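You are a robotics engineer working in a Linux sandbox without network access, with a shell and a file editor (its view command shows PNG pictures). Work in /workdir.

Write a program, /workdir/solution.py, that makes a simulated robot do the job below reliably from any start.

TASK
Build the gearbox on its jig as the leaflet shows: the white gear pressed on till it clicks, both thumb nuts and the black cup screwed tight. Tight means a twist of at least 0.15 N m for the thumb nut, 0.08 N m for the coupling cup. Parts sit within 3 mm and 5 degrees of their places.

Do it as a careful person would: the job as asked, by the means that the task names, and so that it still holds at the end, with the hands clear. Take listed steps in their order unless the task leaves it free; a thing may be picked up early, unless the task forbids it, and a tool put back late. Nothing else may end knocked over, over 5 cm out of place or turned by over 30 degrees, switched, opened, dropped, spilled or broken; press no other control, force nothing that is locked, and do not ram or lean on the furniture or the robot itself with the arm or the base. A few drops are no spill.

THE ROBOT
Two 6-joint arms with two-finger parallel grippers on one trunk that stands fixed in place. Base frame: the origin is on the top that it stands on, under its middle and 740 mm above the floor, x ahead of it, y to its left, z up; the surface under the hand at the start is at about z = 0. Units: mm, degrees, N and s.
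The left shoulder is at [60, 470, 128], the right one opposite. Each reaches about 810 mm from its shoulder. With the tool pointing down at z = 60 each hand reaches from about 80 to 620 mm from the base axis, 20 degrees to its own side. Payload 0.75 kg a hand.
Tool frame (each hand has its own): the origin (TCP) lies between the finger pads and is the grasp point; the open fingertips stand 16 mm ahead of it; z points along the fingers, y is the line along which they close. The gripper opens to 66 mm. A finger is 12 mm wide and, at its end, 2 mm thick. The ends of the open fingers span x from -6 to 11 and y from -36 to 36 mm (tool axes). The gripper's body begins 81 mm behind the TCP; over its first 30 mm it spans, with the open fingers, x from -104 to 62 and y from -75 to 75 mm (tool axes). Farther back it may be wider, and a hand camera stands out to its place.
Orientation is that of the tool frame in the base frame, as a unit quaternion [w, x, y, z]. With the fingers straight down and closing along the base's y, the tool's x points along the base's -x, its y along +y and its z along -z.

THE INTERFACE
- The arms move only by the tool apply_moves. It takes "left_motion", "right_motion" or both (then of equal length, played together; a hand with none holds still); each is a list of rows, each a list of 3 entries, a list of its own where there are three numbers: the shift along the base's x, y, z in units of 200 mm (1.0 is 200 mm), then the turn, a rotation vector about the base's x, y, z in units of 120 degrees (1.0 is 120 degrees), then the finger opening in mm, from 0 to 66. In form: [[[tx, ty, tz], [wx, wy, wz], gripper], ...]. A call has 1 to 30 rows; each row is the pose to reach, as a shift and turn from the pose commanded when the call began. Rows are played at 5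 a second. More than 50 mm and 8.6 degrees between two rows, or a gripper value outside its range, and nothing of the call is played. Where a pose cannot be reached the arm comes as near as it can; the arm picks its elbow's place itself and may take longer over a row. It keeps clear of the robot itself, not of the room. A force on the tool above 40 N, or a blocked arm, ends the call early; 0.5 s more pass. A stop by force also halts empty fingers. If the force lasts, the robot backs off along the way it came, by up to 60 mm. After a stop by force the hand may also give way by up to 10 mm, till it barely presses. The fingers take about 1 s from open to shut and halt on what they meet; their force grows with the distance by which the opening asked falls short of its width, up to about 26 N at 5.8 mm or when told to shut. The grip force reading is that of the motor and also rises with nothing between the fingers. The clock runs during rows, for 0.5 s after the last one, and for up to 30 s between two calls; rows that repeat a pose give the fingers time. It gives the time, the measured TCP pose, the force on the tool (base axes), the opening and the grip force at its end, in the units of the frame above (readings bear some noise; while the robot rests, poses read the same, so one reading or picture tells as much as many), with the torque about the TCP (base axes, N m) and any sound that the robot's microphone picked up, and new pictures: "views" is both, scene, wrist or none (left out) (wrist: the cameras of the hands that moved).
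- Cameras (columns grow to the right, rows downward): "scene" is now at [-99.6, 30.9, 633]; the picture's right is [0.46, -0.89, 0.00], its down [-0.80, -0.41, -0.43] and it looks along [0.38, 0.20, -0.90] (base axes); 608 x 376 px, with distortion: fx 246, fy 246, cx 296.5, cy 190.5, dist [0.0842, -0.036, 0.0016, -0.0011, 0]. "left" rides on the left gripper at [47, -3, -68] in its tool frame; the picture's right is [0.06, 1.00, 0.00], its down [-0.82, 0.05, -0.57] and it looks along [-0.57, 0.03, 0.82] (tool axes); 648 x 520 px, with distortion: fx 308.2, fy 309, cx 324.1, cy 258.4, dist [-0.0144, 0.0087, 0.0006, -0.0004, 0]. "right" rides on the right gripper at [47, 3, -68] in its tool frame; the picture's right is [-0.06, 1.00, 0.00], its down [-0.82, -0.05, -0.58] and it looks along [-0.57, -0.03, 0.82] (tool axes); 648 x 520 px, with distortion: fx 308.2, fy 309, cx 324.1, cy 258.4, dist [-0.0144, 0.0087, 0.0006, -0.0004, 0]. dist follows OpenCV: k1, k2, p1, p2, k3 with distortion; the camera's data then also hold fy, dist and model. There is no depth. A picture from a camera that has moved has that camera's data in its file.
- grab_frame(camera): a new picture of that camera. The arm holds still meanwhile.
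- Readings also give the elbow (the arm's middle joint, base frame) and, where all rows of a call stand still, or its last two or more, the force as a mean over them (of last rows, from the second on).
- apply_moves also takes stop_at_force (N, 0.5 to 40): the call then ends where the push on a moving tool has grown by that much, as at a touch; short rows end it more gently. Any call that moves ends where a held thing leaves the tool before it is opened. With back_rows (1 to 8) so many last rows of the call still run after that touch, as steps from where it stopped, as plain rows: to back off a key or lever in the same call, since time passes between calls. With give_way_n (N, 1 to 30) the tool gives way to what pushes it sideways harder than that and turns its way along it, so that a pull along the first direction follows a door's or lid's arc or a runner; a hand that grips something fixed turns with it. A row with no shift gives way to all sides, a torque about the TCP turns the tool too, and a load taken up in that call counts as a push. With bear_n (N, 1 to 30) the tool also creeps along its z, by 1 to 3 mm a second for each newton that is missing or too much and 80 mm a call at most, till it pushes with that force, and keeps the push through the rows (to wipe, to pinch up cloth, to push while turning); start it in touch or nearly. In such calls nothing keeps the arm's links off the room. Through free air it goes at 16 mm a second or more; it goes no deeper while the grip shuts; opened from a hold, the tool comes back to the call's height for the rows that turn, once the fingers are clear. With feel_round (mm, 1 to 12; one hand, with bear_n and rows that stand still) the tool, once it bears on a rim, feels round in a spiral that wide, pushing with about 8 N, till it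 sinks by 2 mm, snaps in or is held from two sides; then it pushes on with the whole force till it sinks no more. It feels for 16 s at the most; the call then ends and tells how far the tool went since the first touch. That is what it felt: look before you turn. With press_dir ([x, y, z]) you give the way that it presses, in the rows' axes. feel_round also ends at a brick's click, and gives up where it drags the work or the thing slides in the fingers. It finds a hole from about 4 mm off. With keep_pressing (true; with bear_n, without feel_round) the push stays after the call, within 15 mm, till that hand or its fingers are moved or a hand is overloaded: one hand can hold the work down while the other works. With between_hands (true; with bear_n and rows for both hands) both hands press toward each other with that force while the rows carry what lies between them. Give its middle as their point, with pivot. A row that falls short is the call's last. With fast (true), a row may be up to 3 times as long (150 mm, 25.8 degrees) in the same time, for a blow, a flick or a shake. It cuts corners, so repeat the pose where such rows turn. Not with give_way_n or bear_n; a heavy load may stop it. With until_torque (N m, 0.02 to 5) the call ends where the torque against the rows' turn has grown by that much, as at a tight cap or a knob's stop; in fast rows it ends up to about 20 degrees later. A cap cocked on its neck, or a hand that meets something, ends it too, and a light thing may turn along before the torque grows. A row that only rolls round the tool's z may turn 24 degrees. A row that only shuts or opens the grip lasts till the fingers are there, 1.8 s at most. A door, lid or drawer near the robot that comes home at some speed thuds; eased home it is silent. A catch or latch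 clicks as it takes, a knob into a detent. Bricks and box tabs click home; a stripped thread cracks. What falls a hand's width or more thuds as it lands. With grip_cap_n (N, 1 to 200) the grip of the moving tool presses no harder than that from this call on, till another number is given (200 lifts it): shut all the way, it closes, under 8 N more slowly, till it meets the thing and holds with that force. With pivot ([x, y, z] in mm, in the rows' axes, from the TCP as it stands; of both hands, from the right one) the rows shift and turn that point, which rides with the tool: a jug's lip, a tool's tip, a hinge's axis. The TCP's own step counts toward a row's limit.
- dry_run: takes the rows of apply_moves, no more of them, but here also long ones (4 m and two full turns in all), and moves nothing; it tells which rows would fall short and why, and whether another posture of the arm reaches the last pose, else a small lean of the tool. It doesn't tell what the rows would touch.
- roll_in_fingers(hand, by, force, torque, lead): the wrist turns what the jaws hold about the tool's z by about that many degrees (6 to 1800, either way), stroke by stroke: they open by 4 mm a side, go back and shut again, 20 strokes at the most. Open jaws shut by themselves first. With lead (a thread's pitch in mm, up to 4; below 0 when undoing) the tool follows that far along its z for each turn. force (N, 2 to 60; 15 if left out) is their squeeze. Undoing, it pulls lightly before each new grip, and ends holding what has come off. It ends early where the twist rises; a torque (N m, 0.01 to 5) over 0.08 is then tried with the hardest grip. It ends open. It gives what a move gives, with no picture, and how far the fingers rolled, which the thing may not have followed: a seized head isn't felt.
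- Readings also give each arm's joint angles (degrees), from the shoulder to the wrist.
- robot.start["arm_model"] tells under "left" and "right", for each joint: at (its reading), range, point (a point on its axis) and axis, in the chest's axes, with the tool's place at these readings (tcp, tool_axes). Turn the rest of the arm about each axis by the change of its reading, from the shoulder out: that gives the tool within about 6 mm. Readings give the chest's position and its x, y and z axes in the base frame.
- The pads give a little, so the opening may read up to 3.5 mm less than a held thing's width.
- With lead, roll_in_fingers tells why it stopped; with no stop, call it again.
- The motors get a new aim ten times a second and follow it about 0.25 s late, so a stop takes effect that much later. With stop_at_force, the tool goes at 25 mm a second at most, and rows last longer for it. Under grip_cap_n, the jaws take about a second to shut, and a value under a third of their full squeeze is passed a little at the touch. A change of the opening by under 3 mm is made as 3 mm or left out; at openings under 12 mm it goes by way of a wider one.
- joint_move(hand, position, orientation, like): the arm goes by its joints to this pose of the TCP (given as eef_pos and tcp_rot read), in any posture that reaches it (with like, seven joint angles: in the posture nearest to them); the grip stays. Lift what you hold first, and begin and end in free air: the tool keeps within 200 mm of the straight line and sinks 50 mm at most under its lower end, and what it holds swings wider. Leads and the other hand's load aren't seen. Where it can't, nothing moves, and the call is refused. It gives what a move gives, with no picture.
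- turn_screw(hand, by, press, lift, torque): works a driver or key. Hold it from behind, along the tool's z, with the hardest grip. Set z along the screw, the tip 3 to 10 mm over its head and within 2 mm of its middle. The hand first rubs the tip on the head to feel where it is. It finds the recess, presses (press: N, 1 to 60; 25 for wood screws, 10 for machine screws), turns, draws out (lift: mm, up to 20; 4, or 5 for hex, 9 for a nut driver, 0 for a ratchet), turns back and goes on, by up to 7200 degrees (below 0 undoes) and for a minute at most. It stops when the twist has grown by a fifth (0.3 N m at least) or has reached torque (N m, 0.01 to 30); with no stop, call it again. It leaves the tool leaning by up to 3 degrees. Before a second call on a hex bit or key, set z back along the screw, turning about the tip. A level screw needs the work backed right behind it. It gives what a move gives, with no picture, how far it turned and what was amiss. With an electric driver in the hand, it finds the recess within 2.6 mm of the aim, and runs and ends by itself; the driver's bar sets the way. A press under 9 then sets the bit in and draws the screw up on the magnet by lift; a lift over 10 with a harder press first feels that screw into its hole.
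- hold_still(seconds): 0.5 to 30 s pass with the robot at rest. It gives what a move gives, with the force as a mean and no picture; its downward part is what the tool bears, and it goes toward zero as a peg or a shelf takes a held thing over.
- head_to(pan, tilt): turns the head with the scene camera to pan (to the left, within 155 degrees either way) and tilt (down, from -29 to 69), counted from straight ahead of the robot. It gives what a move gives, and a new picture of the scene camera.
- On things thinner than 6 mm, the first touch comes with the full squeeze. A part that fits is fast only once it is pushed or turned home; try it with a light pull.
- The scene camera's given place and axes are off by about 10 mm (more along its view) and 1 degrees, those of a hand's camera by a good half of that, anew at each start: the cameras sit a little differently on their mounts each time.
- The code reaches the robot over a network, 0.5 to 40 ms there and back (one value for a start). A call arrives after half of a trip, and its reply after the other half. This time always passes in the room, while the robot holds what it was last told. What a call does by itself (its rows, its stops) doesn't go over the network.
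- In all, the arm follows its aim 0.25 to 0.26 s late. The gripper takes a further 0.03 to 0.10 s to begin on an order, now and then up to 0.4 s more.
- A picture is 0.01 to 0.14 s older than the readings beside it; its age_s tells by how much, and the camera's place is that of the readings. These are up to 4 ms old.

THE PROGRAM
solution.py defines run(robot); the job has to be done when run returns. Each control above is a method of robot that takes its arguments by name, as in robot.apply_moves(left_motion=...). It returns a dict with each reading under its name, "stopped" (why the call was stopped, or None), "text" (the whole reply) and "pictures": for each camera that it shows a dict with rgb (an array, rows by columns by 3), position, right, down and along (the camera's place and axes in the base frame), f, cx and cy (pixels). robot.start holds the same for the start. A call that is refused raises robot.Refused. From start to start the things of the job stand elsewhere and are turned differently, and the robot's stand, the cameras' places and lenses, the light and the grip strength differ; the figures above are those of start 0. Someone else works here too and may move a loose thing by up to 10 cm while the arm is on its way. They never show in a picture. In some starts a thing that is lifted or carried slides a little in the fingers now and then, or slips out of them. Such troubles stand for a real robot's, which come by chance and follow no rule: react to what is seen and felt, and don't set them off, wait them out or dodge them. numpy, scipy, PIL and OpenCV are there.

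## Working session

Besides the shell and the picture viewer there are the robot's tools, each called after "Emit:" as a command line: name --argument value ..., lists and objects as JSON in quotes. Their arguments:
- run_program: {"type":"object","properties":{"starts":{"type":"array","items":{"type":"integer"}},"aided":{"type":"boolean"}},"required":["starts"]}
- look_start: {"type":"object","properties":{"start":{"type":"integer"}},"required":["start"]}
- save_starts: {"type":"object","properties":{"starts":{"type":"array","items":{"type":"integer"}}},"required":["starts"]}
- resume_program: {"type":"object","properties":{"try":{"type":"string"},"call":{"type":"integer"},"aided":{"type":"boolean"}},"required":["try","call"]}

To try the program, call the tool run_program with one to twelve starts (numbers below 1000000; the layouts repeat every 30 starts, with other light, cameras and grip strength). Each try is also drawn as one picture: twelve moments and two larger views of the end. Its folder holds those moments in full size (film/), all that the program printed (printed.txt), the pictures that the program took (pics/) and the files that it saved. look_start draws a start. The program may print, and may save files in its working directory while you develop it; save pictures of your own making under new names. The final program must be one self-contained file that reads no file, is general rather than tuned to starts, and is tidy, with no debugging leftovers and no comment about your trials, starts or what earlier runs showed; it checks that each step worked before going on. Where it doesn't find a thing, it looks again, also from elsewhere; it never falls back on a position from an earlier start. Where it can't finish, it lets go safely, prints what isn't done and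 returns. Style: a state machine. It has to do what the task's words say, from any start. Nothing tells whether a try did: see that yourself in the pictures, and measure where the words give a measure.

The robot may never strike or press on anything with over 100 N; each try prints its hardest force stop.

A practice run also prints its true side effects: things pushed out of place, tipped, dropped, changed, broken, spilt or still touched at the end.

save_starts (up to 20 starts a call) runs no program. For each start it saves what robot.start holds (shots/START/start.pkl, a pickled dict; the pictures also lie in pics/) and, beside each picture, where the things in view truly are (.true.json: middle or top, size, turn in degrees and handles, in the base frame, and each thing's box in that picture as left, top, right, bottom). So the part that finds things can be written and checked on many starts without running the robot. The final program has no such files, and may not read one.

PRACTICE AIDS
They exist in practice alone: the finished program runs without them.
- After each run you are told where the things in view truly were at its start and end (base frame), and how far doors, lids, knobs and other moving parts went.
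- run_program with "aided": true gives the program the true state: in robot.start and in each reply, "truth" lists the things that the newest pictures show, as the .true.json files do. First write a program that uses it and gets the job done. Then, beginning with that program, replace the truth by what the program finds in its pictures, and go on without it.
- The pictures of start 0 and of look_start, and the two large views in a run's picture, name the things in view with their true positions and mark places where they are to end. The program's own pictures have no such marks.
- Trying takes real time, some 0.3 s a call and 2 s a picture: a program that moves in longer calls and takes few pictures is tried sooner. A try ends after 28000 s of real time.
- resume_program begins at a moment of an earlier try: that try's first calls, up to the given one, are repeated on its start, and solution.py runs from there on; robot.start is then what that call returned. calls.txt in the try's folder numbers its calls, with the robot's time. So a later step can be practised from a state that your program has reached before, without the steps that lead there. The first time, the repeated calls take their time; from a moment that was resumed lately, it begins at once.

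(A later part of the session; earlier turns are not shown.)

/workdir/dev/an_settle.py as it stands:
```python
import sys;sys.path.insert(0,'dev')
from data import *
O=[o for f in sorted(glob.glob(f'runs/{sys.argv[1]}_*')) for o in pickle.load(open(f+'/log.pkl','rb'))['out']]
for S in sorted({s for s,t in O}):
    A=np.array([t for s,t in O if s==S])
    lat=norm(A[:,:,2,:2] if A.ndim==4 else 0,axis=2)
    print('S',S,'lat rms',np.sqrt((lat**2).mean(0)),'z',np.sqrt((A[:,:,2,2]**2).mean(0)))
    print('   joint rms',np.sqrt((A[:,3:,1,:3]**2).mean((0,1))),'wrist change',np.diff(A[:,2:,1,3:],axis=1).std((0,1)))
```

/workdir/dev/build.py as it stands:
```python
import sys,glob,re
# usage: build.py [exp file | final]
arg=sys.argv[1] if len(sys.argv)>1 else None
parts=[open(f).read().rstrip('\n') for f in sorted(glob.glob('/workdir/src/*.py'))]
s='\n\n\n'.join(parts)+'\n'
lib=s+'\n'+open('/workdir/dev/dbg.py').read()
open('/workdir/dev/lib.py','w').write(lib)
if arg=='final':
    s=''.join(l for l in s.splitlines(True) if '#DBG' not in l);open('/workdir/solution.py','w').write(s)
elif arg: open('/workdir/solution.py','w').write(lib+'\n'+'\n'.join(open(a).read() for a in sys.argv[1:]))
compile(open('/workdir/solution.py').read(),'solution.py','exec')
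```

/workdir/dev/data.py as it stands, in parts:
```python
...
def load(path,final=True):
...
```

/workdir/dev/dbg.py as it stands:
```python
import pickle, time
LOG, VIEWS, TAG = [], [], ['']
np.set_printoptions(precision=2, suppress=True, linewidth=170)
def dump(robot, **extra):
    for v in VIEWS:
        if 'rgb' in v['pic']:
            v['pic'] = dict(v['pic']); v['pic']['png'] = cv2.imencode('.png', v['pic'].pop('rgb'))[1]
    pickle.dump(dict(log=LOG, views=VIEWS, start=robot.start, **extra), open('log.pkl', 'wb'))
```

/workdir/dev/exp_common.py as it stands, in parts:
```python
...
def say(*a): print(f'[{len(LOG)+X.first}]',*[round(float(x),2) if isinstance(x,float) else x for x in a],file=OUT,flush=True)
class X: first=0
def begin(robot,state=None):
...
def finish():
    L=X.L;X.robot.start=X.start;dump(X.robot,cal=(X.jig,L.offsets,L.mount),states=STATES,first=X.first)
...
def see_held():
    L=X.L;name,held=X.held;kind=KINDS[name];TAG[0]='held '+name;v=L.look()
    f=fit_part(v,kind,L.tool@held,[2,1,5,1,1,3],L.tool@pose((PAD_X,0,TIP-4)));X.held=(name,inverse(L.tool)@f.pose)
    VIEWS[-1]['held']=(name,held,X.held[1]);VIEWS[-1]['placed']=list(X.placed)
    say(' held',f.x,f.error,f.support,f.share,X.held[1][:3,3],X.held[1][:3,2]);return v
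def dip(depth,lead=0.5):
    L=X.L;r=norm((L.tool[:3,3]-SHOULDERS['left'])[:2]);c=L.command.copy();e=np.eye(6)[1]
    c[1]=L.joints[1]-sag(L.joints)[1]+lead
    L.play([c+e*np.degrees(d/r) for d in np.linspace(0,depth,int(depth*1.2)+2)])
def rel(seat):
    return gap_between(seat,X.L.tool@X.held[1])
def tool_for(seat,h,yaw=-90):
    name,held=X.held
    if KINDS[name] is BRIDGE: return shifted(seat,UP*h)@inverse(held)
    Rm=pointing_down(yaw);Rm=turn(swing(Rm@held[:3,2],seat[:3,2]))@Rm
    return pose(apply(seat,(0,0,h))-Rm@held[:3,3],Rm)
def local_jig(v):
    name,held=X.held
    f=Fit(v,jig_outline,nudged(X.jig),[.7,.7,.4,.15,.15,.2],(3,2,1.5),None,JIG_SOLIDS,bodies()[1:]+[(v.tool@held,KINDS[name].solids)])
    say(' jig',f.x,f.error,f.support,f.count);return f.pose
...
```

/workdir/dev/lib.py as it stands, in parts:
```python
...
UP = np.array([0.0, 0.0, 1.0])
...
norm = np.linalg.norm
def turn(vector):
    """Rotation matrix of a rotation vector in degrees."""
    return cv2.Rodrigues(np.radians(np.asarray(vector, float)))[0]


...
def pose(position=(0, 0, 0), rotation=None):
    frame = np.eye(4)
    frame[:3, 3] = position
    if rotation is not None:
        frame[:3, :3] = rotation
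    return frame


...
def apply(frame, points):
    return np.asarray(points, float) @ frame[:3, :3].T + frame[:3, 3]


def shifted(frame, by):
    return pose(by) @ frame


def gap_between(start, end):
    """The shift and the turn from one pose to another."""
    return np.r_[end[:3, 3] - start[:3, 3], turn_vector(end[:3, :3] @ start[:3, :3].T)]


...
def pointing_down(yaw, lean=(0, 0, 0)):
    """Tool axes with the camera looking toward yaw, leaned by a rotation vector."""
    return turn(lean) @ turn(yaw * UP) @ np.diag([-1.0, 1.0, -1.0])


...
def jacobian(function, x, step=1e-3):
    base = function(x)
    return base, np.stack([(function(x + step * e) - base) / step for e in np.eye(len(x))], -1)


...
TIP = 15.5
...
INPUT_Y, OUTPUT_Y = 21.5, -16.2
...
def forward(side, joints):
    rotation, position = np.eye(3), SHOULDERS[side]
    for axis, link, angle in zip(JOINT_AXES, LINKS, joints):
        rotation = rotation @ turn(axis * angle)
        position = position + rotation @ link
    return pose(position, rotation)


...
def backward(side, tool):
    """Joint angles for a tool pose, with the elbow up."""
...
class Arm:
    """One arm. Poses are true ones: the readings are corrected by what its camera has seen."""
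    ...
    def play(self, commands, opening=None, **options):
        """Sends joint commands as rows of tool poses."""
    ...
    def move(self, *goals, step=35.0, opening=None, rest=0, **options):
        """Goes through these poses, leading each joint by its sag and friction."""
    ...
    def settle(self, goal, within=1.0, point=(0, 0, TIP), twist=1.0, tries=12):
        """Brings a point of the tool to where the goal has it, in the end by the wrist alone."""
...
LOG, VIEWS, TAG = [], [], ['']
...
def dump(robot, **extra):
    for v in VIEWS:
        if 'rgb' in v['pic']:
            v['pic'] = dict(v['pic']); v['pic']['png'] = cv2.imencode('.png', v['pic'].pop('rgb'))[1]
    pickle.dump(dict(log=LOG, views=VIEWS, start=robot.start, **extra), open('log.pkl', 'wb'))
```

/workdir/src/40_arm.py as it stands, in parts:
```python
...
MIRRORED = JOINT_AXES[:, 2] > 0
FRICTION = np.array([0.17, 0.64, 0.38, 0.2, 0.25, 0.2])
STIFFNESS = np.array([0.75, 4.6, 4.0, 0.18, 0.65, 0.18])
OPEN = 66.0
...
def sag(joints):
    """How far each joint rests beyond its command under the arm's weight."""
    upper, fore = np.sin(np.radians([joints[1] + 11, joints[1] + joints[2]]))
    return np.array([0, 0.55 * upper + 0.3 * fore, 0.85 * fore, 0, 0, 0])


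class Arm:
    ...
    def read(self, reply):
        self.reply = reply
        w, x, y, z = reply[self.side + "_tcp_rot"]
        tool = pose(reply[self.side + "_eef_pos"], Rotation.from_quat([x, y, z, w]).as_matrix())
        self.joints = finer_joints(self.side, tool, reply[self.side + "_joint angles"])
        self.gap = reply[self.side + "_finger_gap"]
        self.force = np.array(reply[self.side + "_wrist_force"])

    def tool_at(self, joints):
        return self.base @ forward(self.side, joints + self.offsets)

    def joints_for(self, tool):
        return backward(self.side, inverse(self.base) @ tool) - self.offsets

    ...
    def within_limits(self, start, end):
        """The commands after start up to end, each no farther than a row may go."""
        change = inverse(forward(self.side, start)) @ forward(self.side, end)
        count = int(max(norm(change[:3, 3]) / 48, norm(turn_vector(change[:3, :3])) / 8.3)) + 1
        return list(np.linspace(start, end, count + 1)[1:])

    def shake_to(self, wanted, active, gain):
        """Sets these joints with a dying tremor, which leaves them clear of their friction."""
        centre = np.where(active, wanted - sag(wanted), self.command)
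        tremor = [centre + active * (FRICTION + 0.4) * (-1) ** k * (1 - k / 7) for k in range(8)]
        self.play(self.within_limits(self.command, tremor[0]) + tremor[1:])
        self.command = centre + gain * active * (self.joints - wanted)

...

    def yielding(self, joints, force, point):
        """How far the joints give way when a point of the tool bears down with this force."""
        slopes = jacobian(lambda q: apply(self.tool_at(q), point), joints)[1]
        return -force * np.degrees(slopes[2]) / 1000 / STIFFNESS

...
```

Emit:
run_program --starts '[23,0]' --aided true

```text
start 23: the program ran to its end; ended at 422 s after 216 calls; force stops 0; side effects: none; picture: runs/013_start23/film.png
truly, at the start (base frame, mm): sealed bearing middle [446.0, 98.0, 4.0], turned 91.0 degrees; sealed bearing middle [306.0, 471.0, 4.0], turned -13.0 degrees; sealed bearing middle [318.0, 424.0, 4.0], turned 6.0 degrees; sealed bearing middle [412.0, 181.0, 4.0], turned -100.0 degrees; input shaft middle [410.0, 495.0, 43.0], turned -90.0 degrees; geared output shaft middle [327.0, 583.0, 29.0], turned 146.0 degrees; bearing bridge middle [185.0, 107.0, 6.0], turned -126.0 degrees; gear spacer middle [449.0, 246.0, 4.0], turned -157.0 degrees; thumb nut middle [407.0, 253.0, 7.0], turned -98.0 degrees; thumb nut middle [407.0, 33.0, 7.0], turned 109.0 degrees; drive gear middle [217.0, 274.0, 5.0], turned -17.0 degrees; coupling cup middle [378.0, 133.0, 14.0], turned -24.0 degrees; car leaflet middle [626.0, -420.0, 133.0], turned -90.0 degrees; yellow-ringed slick tyre middle [425.0, -256.0, 24.0], turned -90.0 degrees; engine cowl middle [335.0, -260.0, 18.0], turned -90.0 degrees; gearbox leaflet middle [611.0, 301.0, 133.0], turned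 -92.0 degrees
truly, at the end (base frame, mm): sealed bearing middle [446.0, 98.0, 4.0], turned 91.0 degrees; sealed bearing middle [306.0, 471.0, 4.0], turned -13.0 degrees; sealed bearing middle [318.0, 424.0, 4.0], turned 6.0 degrees; sealed bearing middle [412.0, 181.0, 4.0], turned -100.0 degrees; input shaft middle [410.0, 495.0, 43.0], turned -90.0 degrees; geared output shaft middle [327.0, 583.0, 29.0], turned 146.0 degrees; bearing bridge middle [185.0, 107.0, 6.0], turned -126.0 degrees; gear spacer middle [449.0, 246.0, 4.0], turned -157.0 degrees; thumb nut middle [407.0, 253.0, 7.0], turned -98.0 degrees; thumb nut middle [407.0, 33.0, 7.0], turned 109.0 degrees; drive gear middle [217.0, 274.0, 5.0], turned -17.0 degrees; coupling cup middle [378.0, 133.0, 14.0], turned -24.0 degrees; car leaflet middle [626.0, -420.0, 133.0], turned -90.0 degrees; gearbox leaflet middle [611.0, 301.0, 133.0], turned -92.0 degrees; yellow-ringed slick tyre middle [425.0, -256.0, 24.0], turned -90.0 degrees; engine cowl middle [335.0, -260.0, 18.0], turned -90.0 degrees

start 0: the program ran to its end; ended at 423 s after 216 calls; force stops 0; side effects: none; picture: runs/013_start0/film.png
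truly, at the start (base frame, mm): sealed bearing middle [465.0, 271.0, 4.0], turned 163.0 degrees; sealed bearing middle [279.0, 496.0, 4.0], turned -120.0 degrees; sealed bearing middle [282.0, 46.0, 4.0], turned -81.0 degrees; sealed bearing middle [384.0, 72.0, 4.0], turned -101.0 degrees; input shaft middle [410.0, 445.0, 43.0], turned -90.0 degrees; geared output shaft middle [194.0, 297.0, 29.0], turned -163.0 degrees; bearing bridge middle [172.0, -83.0, 6.0], turned -98.0 degrees; gear spacer middle [248.0, 147.0, 4.0], turned 73.0 degrees; thumb nut middle [200.0, 369.0, 7.0], turned 26.0 degrees; thumb nut middle [337.0, 355.0, 7.0], turned 131.0 degrees; drive gear middle [217.0, 80.0, 5.0], turned -170.0 degrees; coupling cup middle [239.0, -55.0, 14.0], turned -79.0 degrees; yellow-ringed slick tyre middle [425.0, -306.0, 24.0], turned -90.0 degrees; car leaflet middle [626.0, -470.0, 133.0], turned -90.0 degrees; engine cowl middle [335.0, -310.0, 18.0], turned -90.0 degrees; red-ringed slick tyre middle [425.0, -230.0, 24.0], turned -90.0 degrees
truly, at the end (base frame, mm): sealed bearing middle [465.0, 271.0, 4.0], turned 163.0 degrees; sealed bearing middle [279.0, 496.0, 4.0], turned -120.0 degrees; sealed bearing middle [282.0, 46.0, 4.0], turned -81.0 degrees; sealed bearing middle [384.0, 72.0, 4.0], turned -101.0 degrees; input shaft middle [410.0, 445.0, 43.0], turned -90.0 degrees; geared output shaft middle [194.0, 297.0, 29.0], turned -163.0 degrees; bearing bridge middle [172.0, -83.0, 6.0], turned -98.0 degrees; gear spacer middle [248.0, 147.0, 4.0], turned 73.0 degrees; thumb nut middle [200.0, 369.0, 7.0], turned 26.0 degrees; thumb nut middle [337.0, 355.0, 7.0], turned 131.0 degrees; drive gear middle [217.0, 80.0, 5.0], turned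 -170.0 degrees; coupling cup middle [239.0, -55.0, 14.0], turned -79.0 degrees; yellow-ringed slick tyre middle [425.0, -306.0, 24.0], turned -90.0 degrees; car leaflet middle [626.0, -470.0, 133.0], turned -90.0 degrees; engine cowl middle [335.0, -310.0, 18.0], turned -90.0 degrees; red-ringed slick tyre middle [425.0, -230.0, 24.0], turned -90.0 degrees
```

```bash
cd /workdir && python dev/an_settle.py 013
```

```text
S 0 lat rms [2.05 1.78 0.81 1.19 0.91 0.94 0.76 0.97 1.08] z [1.81 2.34 0.85 1.26 0.51 0.82 1.15 1.69 0.8 ]
   joint rms [0.09 0.17 0.15] wrist change [0.07 0.13 0.19]
S 1 lat rms [1.9  1.03 0.91 0.87 1.09 1.13 0.89 1.05 1.04] z [0.82 1.47 1.17 0.75 0.39 1.39 0.89 0.97 1.05]
   joint rms [0.09 0.16 0.15] wrist change [0.08 0.14 0.19]
S 2 lat rms [1.74 1.08 0.75 0.87 1.2  1.17 1.   0.66 0.98] z [0.87 1.34 0.94 0.47 0.78 0.49 0.83 0.8  0.66]
   joint rms [0.08 0.1  0.13] wrist change [0.09 0.16 0.19]
S 3 lat rms [2.54 1.22 0.94 0.82 0.9  0.77 0.92 1.02 1.06] z [0.36 0.99 0.99 0.99 1.51 1.14 1.05 0.59 1.03]
   joint rms [0.09 0.19 0.12] wrist change [0.07 0.12 0.2 ]
S 4 lat rms [2.23 0.87 1.17 0.79 0.83 0.61 0.82 0.86 0.82] z [0.66 1.03 0.91 0.42 0.37 0.48 1.08 0.89 0.94]
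   joint rms [0.09 0.12 0.13] wrist change [0.07 0.15 0.23]
S 5 lat rms [2.75 1.47 1.18 1.02 1.11 0.86 0.76 1.08 1.  ] z [0.7  1.05 0.67 0.66 0.68 1.37 1.13 0.7  0.91]
   joint rms [0.08 0.14 0.13] wrist change [0.07 0.16 0.22]
```

```bash
cd /workdir && cat > dev/exp3.py <<'EOF'
def run(robot):
    L=Arm(robot,'left');out=[];E=np.eye(6)
    try:
        T=pose((335,250,110),pointing_down(-90));L.move(shifted(T,[0,0,20]),T);L.settle(T,2);b=L.joints[0];R=turn(-b*UP)
        d=R.T@np.array([1,1,1.]);C=forward('left',L.command);q0=L.joints;T0=L.tool
        for name,steps in(('one',[8,8,8,0]),('two',[8,8,6,4,2,0]),('half',[8,8,6,4,3,2,1.5,1,.5,0]),('roll',[8,8,6,4,3,2,1.5,1,.5,0,0,0])):
            for k in range(26):
                s=max(k-5,0)*.1
                rows=[backward('left',shifted(C,d*(s-x))) for x in steps]
                if name=='roll': rows=[r+E[5]*4*((len(rows)-1-i)%2) for i,r in enumerate(rows)]
                L.play(rows+rows[-1:]*2);out.append((name,k+1,L.joints-q0,R@gap_between(T0,L.tool)[:3]-s))
    finally:
        dump(robot,out=out)
EOF
cat > dev/an3.py <<'EOF'
import sys;sys.path.insert(0,'dev')
from data import *
O=pickle.load(open(sorted(glob.glob('runs/*'))[-1]+'/log.pkl','rb'))['out']
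f=lambda a,s=100:' '.join(str(int(round(x*s))) for x in a)
for n in dict.fromkeys(x[0] for x in O):
    o=[x for x in O if x[0]==n];q=np.array([x[2] for x in o]);p=np.array([x[3] for x in o])
    print(n)
    for j in range(5): print(' q%d'%(j+1),f(q[:,j]-q[1,j]))
    for j in range(3): print(' '+'rtz'[j],f(p[:,j],10))
EOF
python dev/build.py dev/exp3.py
```

```text
(no output)
```

Emit:
run_program --starts '[23]' --aided true

```text
start 23: the program ran to its end; ended at 270 s after 107 calls; force stops 0; side effects: none; picture: runs/014_start23/film.png
truly, at the start (base frame, mm): sealed bearing middle [446.0, 98.0, 4.0], turned 91.0 degrees; sealed bearing middle [306.0, 471.0, 4.0], turned -13.0 degrees; sealed bearing middle [318.0, 424.0, 4.0], turned 6.0 degrees; sealed bearing middle [412.0, 181.0, 4.0], turned -100.0 degrees; input shaft middle [410.0, 495.0, 43.0], turned -90.0 degrees; geared output shaft middle [327.0, 583.0, 29.0], turned 146.0 degrees; bearing bridge middle [185.0, 107.0, 6.0], turned -126.0 degrees; gear spacer middle [449.0, 246.0, 4.0], turned -157.0 degrees; thumb nut middle [407.0, 253.0, 7.0], turned -98.0 degrees; thumb nut middle [407.0, 33.0, 7.0], turned 109.0 degrees; drive gear middle [217.0, 274.0, 5.0], turned -17.0 degrees; coupling cup middle [378.0, 133.0, 14.0], turned -24.0 degrees; car leaflet middle [626.0, -420.0, 133.0], turned -90.0 degrees; yellow-ringed slick tyre middle [425.0, -256.0, 24.0], turned -90.0 degrees; engine cowl middle [335.0, -260.0, 18.0], turned -90.0 degrees; gearbox leaflet middle [611.0, 301.0, 133.0], turned -92.0 degrees
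truly, at the end (base frame, mm): sealed bearing middle [446.0, 98.0, 4.0], turned 91.0 degrees; sealed bearing middle [306.0, 471.0, 4.0], turned -13.0 degrees; sealed bearing middle [318.0, 424.0, 4.0], turned 6.0 degrees; sealed bearing middle [412.0, 181.0, 4.0], turned -100.0 degrees; input shaft middle [410.0, 495.0, 43.0], turned -90.0 degrees; geared output shaft middle [327.0, 583.0, 29.0], turned 146.0 degrees; bearing bridge middle [185.0, 107.0, 6.0], turned -126.0 degrees; gear spacer middle [449.0, 246.0, 4.0], turned -157.0 degrees; thumb nut middle [407.0, 253.0, 7.0], turned -98.0 degrees; thumb nut middle [407.0, 33.0, 7.0], turned 109.0 degrees; drive gear middle [217.0, 274.0, 5.0], turned -17.0 degrees; coupling cup middle [378.0, 133.0, 14.0], turned -24.0 degrees; car leaflet middle [626.0, -420.0, 133.0], turned -90.0 degrees; gearbox leaflet middle [611.0, 301.0, 133.0], turned -92.0 degrees; yellow-ringed slick tyre middle [425.0, -256.0, 24.0], turned -90.0 degrees; engine cowl middle [335.0, -260.0, 18.0], turned -90.0 degrees
```

```bash
cd /workdir && python dev/an3.py
```

```text
one
 q1 13 0 34 20 8 -20 -23 -35 -21 -15 -11 10 9 -3 -3 -5 5 12 9 1 10 2 -1 0 -8 -7
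 q2 19 0 -8 -19 -15 -23 -30 -32 -26 -27 -25 -20 -20 -18 -9 -11 -12 -14 -12 -14 -16 -17 -16 -10 -13 -11
 q3 -3 0 15 22 -6 14 30 30 6 1 -3 -26 -26 -26 -63 -31 -51 -50 -18 -16 -15 -33 -37 -57 -62 -57
 q4 2 0 0 0 0 -1 -3 -4 -3 -3 -1 -5 -6 -4 -3 -4 -4 -4 -4 -1 -4 -4 -3 -3 -2 -1
 q5 -13 0 0 -4 -15 -8 -21 -9 -20 -13 -16 -2 3 7 27 25 40 31 6 24 17 16 20 29 40 38
 r -8 -14 -22 -25 -6 -19 -24 -29 -13 -13 -11 -5 -8 -10 2 -16 -11 -9 -19 -28 -27 -18 -17 -11 -13 -16
 t 4 -4 17 8 1 -16 -20 -29 -21 -18 -16 -5 -8 -15 -16 -19 -14 -10 -13 -18 -14 -20 -23 -23 -29 -29
 z 2 12 10 13 24 19 15 15 22 24 24 31 30 28 39 24 33 33 15 14 14 22 23 28 31 26
two
 q1 -11 0 -14 10 9 -1 5 3 20 12 17 9 9 13 10 25 22 5 1 11 3 10 29 15 16 26
 q2 0 0 -4 1 -5 -6 -8 -7 -7 -6 -8 -11 -10 -10 -8 -12 -11 -6 -5 -3 -4 -8 -7 -6 -7 -8
 q3 14 0 7 -13 2 -1 -6 4 -5 -17 -33 -13 -27 -20 -48 -16 -28 -46 -42 -39 -50 -29 -26 -36 -53 -34
 q4 -3 0 -1 -2 -1 -1 -3 -1 -1 -2 0 1 -2 -2 1 -1 -1 -1 0 0 -1 -3 -1 -3 -3 -3
 q5 0 0 13 15 -2 -1 8 7 7 27 28 16 29 20 42 15 30 30 35 29 50 28 22 47 48 37
 r -21 -14 -22 -12 -14 -13 -14 -20 -16 -18 -10 -18 -16 -17 -11 -20 -20 -11 -16 -16 -19 -23 -24 -28 -20 -28
 t -29 -21 -30 -16 -16 -22 -20 -22 -12 -19 -16 -22 -23 -22 -24 -17 -19 -31 -33 -29 -35 -32 -21 -31 -32 -26
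 z 14 21 20 27 23 25 28 21 25 29 37 28 33 29 40 26 30 35 31 28 33 24 21 24 32 22
half
 q1 -1 0 -3 7 -1 2 -5 -1 1 13 8 7 4 4 13 20 11 3 20 12 14 22 9 21 28 37
 q2 2 0 -2 -1 -2 -1 -8 -9 -7 -10 -6 -13 -9 -11 -14 -13 -13 -9 -11 -6 -2 -2 -5 -4 -1 -2
 q3 29 0 27 36 34 26 16 13 31 35 12 -2 3 7 -1 2 8 5 -13 -13 -35 -24 -4 -32 -30 -33
 q4 0 0 1 1 0 1 0 -1 0 1 1 5 1 0 1 -1 0 1 -1 2 3 2 4 0 1 0
 q5 -20 0 -12 -23 -32 -23 -6 -12 -28 -24 -17 -4 5 -15 13 7 -8 -5 16 -4 21 11 4 17 31 16
 r -21 -12 -23 -24 -20 -19 -20 -17 -23 -27 -18 -16 -23 -19 -25 -25 -25 -25 -23 -18 -16 -19 -29 -19 -26 -20
 t -31 -31 -32 -26 -31 -29 -34 -34 -33 -26 -31 -31 -35 -36 -31 -29 -35 -40 -32 -36 -36 -33 -41 -36 -32 -28
 z 20 35 23 18 20 23 31 32 21 20 28 38 32 30 35 32 28 26 35 31 38 32 23 35 31 32
roll
 q1 -11 0 -6 -13 -5 -12 -10 -10 -2 2 -11 -4 -9 -10 -13 -16 -9 0 -6 3 1 6 9 1 12 9
 q2 1 0 -3 -23 -24 -27 -23 -26 -21 -24 -22 -21 -21 -19 -18 -19 -16 0 2 -5 -3 -5 -4 -2 -7 -7
 q3 -18 0 -21 6 -5 9 6 0 7 1 -5 -10 -8 -7 -13 -18 -21 -52 -46 -58 -44 -52 -53 -57 -61 -50
 q4 14 0 -1 1 12 10 2 6 8 14 14 6 12 20 22 22 20 28 23 2 13 11 7 13 2 11
 q5 13 0 20 -18 8 -11 3 -7 -20 -4 -10 6 -7 -20 -17 -10 -1 7 18 50 6 28 32 42 45 41
 r -20 -25 -21 -22 -25 -26 -30 -24 -25 -28 -24 -27 -25 -22 -21 -21 -24 -11 -20 -25 -18 -23 -24 -27 -26 -32
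 t -33 -31 -35 -38 -30 -35 -37 -37 -32 -28 -38 -37 -39 -38 -40 -44 -41 -33 -40 -42 -41 -39 -40 -44 -42 -41
 z 29 21 33 32 38 33 31 35 27 31 32 33 31 28 29 31 30 34 29 38 29 33 32 32 36 29
```

```bash
cd /workdir && python - <<'EOF'
p='src/40_arm.py';s=open(p).read()
s=s.replace("FRICTION = np.array([0.17, 0.64, 0.38, 0.2, 0.25, 0.2])","FRICTION = np.array([0.15, 0.5, 0.38, 0.2, 0.25, 0.2])")
a=s.index('    def shake_to');b=s.index('    def yielding')
s=s[:a]+'''    def settle(self, goal, within=1.0, point=(0, 0, TIP), twist=1.0, tries=8):
        """Comes to the goal with a dying tremor, which leaves the joints clear of their friction."""
        wanted = self.joints_for(goal)
        centre = wanted - sag(wanted)
        tremor = [centre + TREMOR * size for size in (1, 1, -0.8, -0.8, 0.6, 0.6, -0.4, 0)]
        for attempt in range(tries):
            self.play(self.within_limits(self.command, tremor[0]) + tremor[1:])
            self.command = centre + (0.5 if attempt else 0.8) * (self.joints - wanted)
            miss = apply(self.tool, point) - apply(goal, point)
            if max(norm(miss[:2]), abs(miss[2])) < within and abs(gap_between(goal, self.tool)[5]) < twist:
                return True
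        return False

'''+s[b:]
s=s.replace("STIFFNESS =","TREMOR = np.array([0.25, 0.8, -0.7, 0.35, 0.45, 0.6])\nSTIFFNESS =")
open(p,'w').write(s)
EOF
cat >> dev/exp_common.py <<'EOF'
def scribble(aim,pt,force,reach,rows=24,**opts):
    """lateral rosette about aim (xy of point) while bearing down"""
    L=X.L;T=L.tool;T=shifted(T,np.r_[aim[:2]-apply(T,pt)[:2],0]);q=L.joints_for(T)
    J=jacobian(lambda q:apply(L.tool_at(q),pt),q)[1];lever=norm(J[:2],axis=0)
    c=q-sag(q)+L.yielding(q,force,pt)+np.array([0,FRICTION[1],0,0,0,0])*(force>0)
    out=[]
    for k in range(rows):
        s=min(1,(k+1)/(rows*.6));a=k*2*np.pi/5.3;d=np.zeros(6)
        d[0]=np.sin(a)*((reach*s+.8)/lever[0]+FRICTION[0]);d[4]=np.cos(a)*((reach*s+.3)/lever[4]+FRICTION[4]);out.append(c+d)
    L.play([c,c]+out+[c],**opts)
EOF
cat > dev/exp2.py <<'EOF'
def run(robot):
    try:
        begin(robot,('/workdir/runs/009_start23/log.pkl',127));L=X.L
        seat=local_jig(see_held())@pose((-.7,OUTPUT_Y+.7,15))
        for k,(x,y) in enumerate([(1.5,0),(0,1.5),(-1.5,0),(0,-1.5)]*3):
            pt=X.held[1][:3,3];aim=seat[:3,3]+(x,y,0);n=len(LOG)
            L.settle(shifted(tool_for(seat,12),(x,y,0)),0.8,pt,2);a=rel(seat)[:3];n=len(LOG)-n
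            dip(3);b=rel(seat)[:3];say(k//4,(x,y),n,a,b,L.force)
            for i in range(3):
                if k<4: scribble(aim,pt,2.5,1.5+i*.5)
                elif k<8: scribble(aim,pt,0,1.5+i*.5,bear_n=1);L.command=L.joints-sag(L.joints)
                else:
                    L.play([L.command]*2,bear_n=3,feel_round=3);L.command=L.joints-sag(L.joints);say([l for l in L.reply['text'].splitlines() if ': [' not in l and not l.startswith(('left_','right_'))])
                say('   ',rel(seat)[:5],L.force)
                if rel(seat)[2]<7: break
            L.settle(L.tool,3);L.move(shifted(L.tool,UP*(15-rel(seat)[2])),step=3);see_held()
    finally: finish()
EOF
python dev/build.py dev/exp_common.py dev/exp2.py
```

```text
(no output)
```

Emit:
resume_program --try "009_start23" --call 127 --aided true

```text
start 23: the program ran to its end; ended at 565 s after 115 calls; force stops 0; side effects: gb output is still touched; picture: runs/015_start23/film.png
truly, at the start (base frame, mm): sealed bearing middle [446.0, 98.0, 4.0], turned 91.0 degrees; sealed bearing middle [306.0, 471.0, 4.0], turned -13.0 degrees; sealed bearing middle [318.0, 424.0, 4.0], turned 6.0 degrees; sealed bearing middle [412.0, 181.0, 4.0], turned -100.0 degrees; input shaft middle [410.0, 495.0, 43.0], turned -90.0 degrees; geared output shaft middle [327.0, 583.0, 29.0], turned 146.0 degrees; bearing bridge middle [185.0, 107.0, 6.0], turned -126.0 degrees; gear spacer middle [449.0, 246.0, 4.0], turned -157.0 degrees; thumb nut middle [407.0, 253.0, 7.0], turned -98.0 degrees; thumb nut middle [407.0, 33.0, 7.0], turned 109.0 degrees; drive gear middle [217.0, 274.0, 5.0], turned -17.0 degrees; coupling cup middle [378.0, 133.0, 14.0], turned -24.0 degrees; car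 leaflet middle [626.0, -420.0, 133.0], turned -90.0 degrees; yellow-ringed slick tyre middle [425.0, -256.0, 24.0], turned -90.0 degrees; engine cowl middle [335.0, -260.0, 18.0], turned -90.0 degrees; gearbox leaflet middle [611.0, 301.0, 133.0], turned -92.0 degrees
truly, at the end (base frame, mm): sealed bearing middle [331.0, 251.0, 24.0], turned 131.0 degrees; sealed bearing middle [335.0, 292.0, 20.0], turned -60.0 degrees; sealed bearing middle [318.0, 424.0, 4.0], turned 6.0 degrees; sealed bearing middle [412.0, 181.0, 4.0], turned -100.0 degrees; input shaft middle [410.0, 495.0, 43.0], turned -90.0 degrees; geared output shaft middle [333.0, 258.0, 56.0], turned 41.0 degrees; bearing bridge middle [185.0, 107.0, 6.0], turned -126.0 degrees; gear spacer middle [449.0, 246.0, 4.0], turned -157.0 degrees; thumb nut middle [407.0, 253.0, 7.0], turned -98.0 degrees; thumb nut middle [407.0, 33.0, 7.0], turned 109.0 degrees; drive gear middle [217.0, 274.0, 5.0], turned -17.0 degrees; coupling cup middle [378.0, 133.0, 14.0], turned -24.0 degrees; gearbox leaflet middle [611.0, 301.0, 133.0], turned -92.0 degrees; engine cowl middle [335.0, -260.0, 18.0], turned -90.0 degrees; yellow-ringed slick tyre middle [425.0, -256.0, 24.0], turned -90.0 degrees; car leaflet middle [626.0, -420.0, 133.0], turned -90.0 degrees
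```

```bash
cd /workdir; cat $(ls -d runs/* | tail -1)/out.txt | tr -s ' '
```

```text
[128] held [-0.27 0.08 -0.14 0.53 0.23 0.68] [0.06 0.03 0.11 0.11 0.09 0.15] 0.71 0.68 [ 3.56 -0.14 49.35] [ 0.01 0. -1. ]
[128] jig [ 0.19 0.39 0.31 -0.07 0.11 0. ] [0.04 0.08 0.1 0.12 0.1 0.08] 0.84 121
[131] 0 (1.5, 0) 2 [ 2.16 0.2 11.67] [ 1.59 0.19 10.62] [-1.3 0.5 2.5]
[132] [ 1.4 0.35 9.45 0.23 -0.09] [ 1.6 -1.8 2.8]
[133] [-0.15 0.66 8.03 0.81 -0.11] [-1.6 0.4 -0.9]
[134] [ 0.54 1.27 6.28 1.15 -0.02] [-3.1 2.9 -2.9]
[137] held [-0.05 0.01 -1.34 0.15 -0.38 -1.65] [0.06 0.03 0.11 0.1 0.09 0.14] 0.74 0.7 [ 2.41 0.11 49.5 ] [ 0.04 -0. -1. ]
[142] 0 (0, 1.5) 4 [-0. 1.68 12.19] [-0.47 1.75 11.22] [-3.8 3.2 -0.7]
[143] [-0.21 2.76 10.08 0.67 0.09] [-2.7 3.2 -0.2]
[144] [-0.59 2.42 10. 0.79 0.07] [-4.7 2.5 1.4]
[145] [0.19 1.49 9.3 0.76 0.11] [ 1.2 -0.4 0.9]
[148] held [-0.12 0.02 0.93 -0.04 -0.16 -1.85] [0.06 0.03 0.1 0.11 0.09 0.13] 0.76 0.73 [ 1.06 0.24 49.42] [ 0.07 -0.01 -1. ]
[152] 0 (-1.5, 0) 3 [-1.67 -0.33 11.9 ] [-1.65 -0.14 10.46] [-3.8 2.6 0.8]
[153] [-1.72 0.64 10.11 0.6 0.01] [-3.1 2.7 0.9]
[154] [-0.91 0.99 10.01 0.67 -0.05] [-2.2 2.6 -2.2]
[155] [-0.62 0.67 9.5 0.69 0.11] [ 1.4 -0.1 1.9]
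[158] held [-0.07 0.01 0.37 -0.01 -0.02 -1.15] [0.06 0.03 0.1 0.1 0.09 0.12] 0.79 0.72 [ 0.24 0.25 49.37] [ 0.09 -0.01 -1. ]
[161] 0 (0, -1.5) 2 [-0.15 -1.55 12.51] [ 0.25 -1.63 10.76] [-2.4 2.6 1.9]
[162] [ 0.49 -1.37 9.67 0.18 0.17] [ 1.9 -0.6 1.8]
[163] [ 0.21 -1.31 8.49 0.31 0.15] [-3.6 3.3 0.1]
[164] [ 0.59 -1.76 7.08 0.26 0.19] [ 2.9 -1.5 1.5]
[167] held [ 0.14 -0. -0.02 0.08 0.23 1.46] [0.06 0.03 0.1 0.11 0.09 0.12] 0.74 0.73 [ 1.34 0.09 49.51] [ 0.06 -0. -1. ]
[175] 1 (1.5, 0) 7 [ 1.27 0.06 11.97] [0.5 0.48 9.38] [-6.7 4.9 -1.5]
[176] [ 1.93 -2.73 6.62 0. 0.42] [ 1.3 -1.9 3.5]
[180] held [ 1.09 -0.09 0.61 -0.22 -0.12 -0.49] [0.07 0.05 0.15 0.15 0.16 0.16] 0.51 0.73 [ 2.1 0.09 49.27] [ 0.07 -0.01 -1. ]
[184] 1 (0, 1.5) 3 [ 0.59 2.02 12.1 ] [ 0.31 1.38 11.08] [-3.4 3. -0.4]
[185] [ 1.31 -1.25 6.23 -1.01 0.58] [-1.1 -0.8 3. ]
[189] held [-0.06 0.13 -0.31 -0.2 0.07 -1.23] [0.07 0.05 0.15 0.16 0.15 0.18] 0.52 0.73 [ 1.23 0.17 49.05] [ 0.09 -0. -1. ]
[193] 1 (-1.5, 0) 3 [-1.75 0.73 11.72] [-2.04 1.28 10.09] [-3.9 4.9 -0.6]
[194] [ 1.22 -2.29 6.31 -0.31 0.49] [ 0.8 -0.5 2.5]
[198] held [-0.05 0.01 -0.04 -0.03 -0.12 -0.71] [0.08 0.05 0.14 0.18 0.15 0.19] 0.53 0.72 [ 0.71 0.27 49. ] [ 0.11 -0.01 -0.99]
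[201] 1 (0, -1.5) 2 [-0.16 -1.38 11.91] [ 0.09 -1.35 9.29] [ 1. -0.7 2.5]
[202] [ 1.26 -2.17 3.08 -0.1 0.16] [ 2.3 -1.6 4.3]
[205] held [ 0.06 -0.05 -0.17 -0.11 0. -0.05] [0.07 0.05 0.14 0.18 0.17 0.19] 0.5 0.72 [ 0.74 0.22 48.89] [ 0.11 -0.01 -0.99]
[210] 2 (1.5, 0) 4 [ 2.04 0.18 11.22] [1.98 0.07 9.76] [-4.8 4.6 -0.8]
[211] ['time: 458.3', 'stopped in row 2 (left hand): it sank and bears again, or is held from two sides; the commanded pose is now the measured one']
[211] [1.33 0.17 2.92 0.12 0.23] [ 2.4 -1.8 2.7]
[214] held [-0.04 0.08 -0.49 0.2 0.37 0.78] [0.07 0.05 0.15 0.17 0.15 0.19] 0.53 0.73 [ 1.21 0.05 49.12] [ 0.09 -0. -1. ]
[221] 2 (0, 1.5) 6 [ 0.08 1.17 12.37] [ 0.17 0.8 11.88] [-1.6 1.5 2.2]
[222] ['time: 496.5', 'stopped in row 2 (left hand): it sank and bears again, or is held from two sides; the commanded pose is now the measured one']
[222] [-0.02 1.41 -0.95 -0.51 0.05] [ 2. -0.6 2.3]
[225] held [-1.13 -0.1 0.98 -0.31 -0.38 -0.4 ] [0.06 0.03 0.09 0.11 0.1 0.12] 0.75 0.72 [-0.18 0.2 48.8 ] [ 0.1 -0.01 -0.99]
[229] 2 (-1.5, 0) 3 [-1.18 -0.32 11.27] [ 0.39 -0.59 10.91] [ 0.5 -0.3 2.6]
[230] ['time: 528.8']
[230] [-0.05 3.67 -1.56 -0.85 0.54] [ 4.5 -6.6 5.4]
[233] held [-1.67 1.17 1.23 1.45 0.6 -0.01] [0.19 0.07 0.19 0.35 0.22 0.35] 0.26 0.72 [-1.86 0.99 50.25] [ 0.1 0. -0.99]
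[238] 2 (0, -1.5) 4 [-0.53 -1.23 11.32] [ 0.21 -2.36 10.95] [-4.2 3.7 3.6]
[239] ['time: 559.6', 'stopped in row 2 (left hand): it sank and bears again, or is held from two sides; the commanded pose is now the measured one']
[239] [-0.15 4.41 -0.75 2.01 0.8 ] [ 2.4 -1.7 4.7]
[242] held [ 0.02 -1.02 -0.35 0.54 -0.16 -0.27] [0.2 0.08 0.18 0.33 0.24 0.43] 0.22 0.72 [-2.02 0.08 50.77] [ 0.1 0. -0.99]
```

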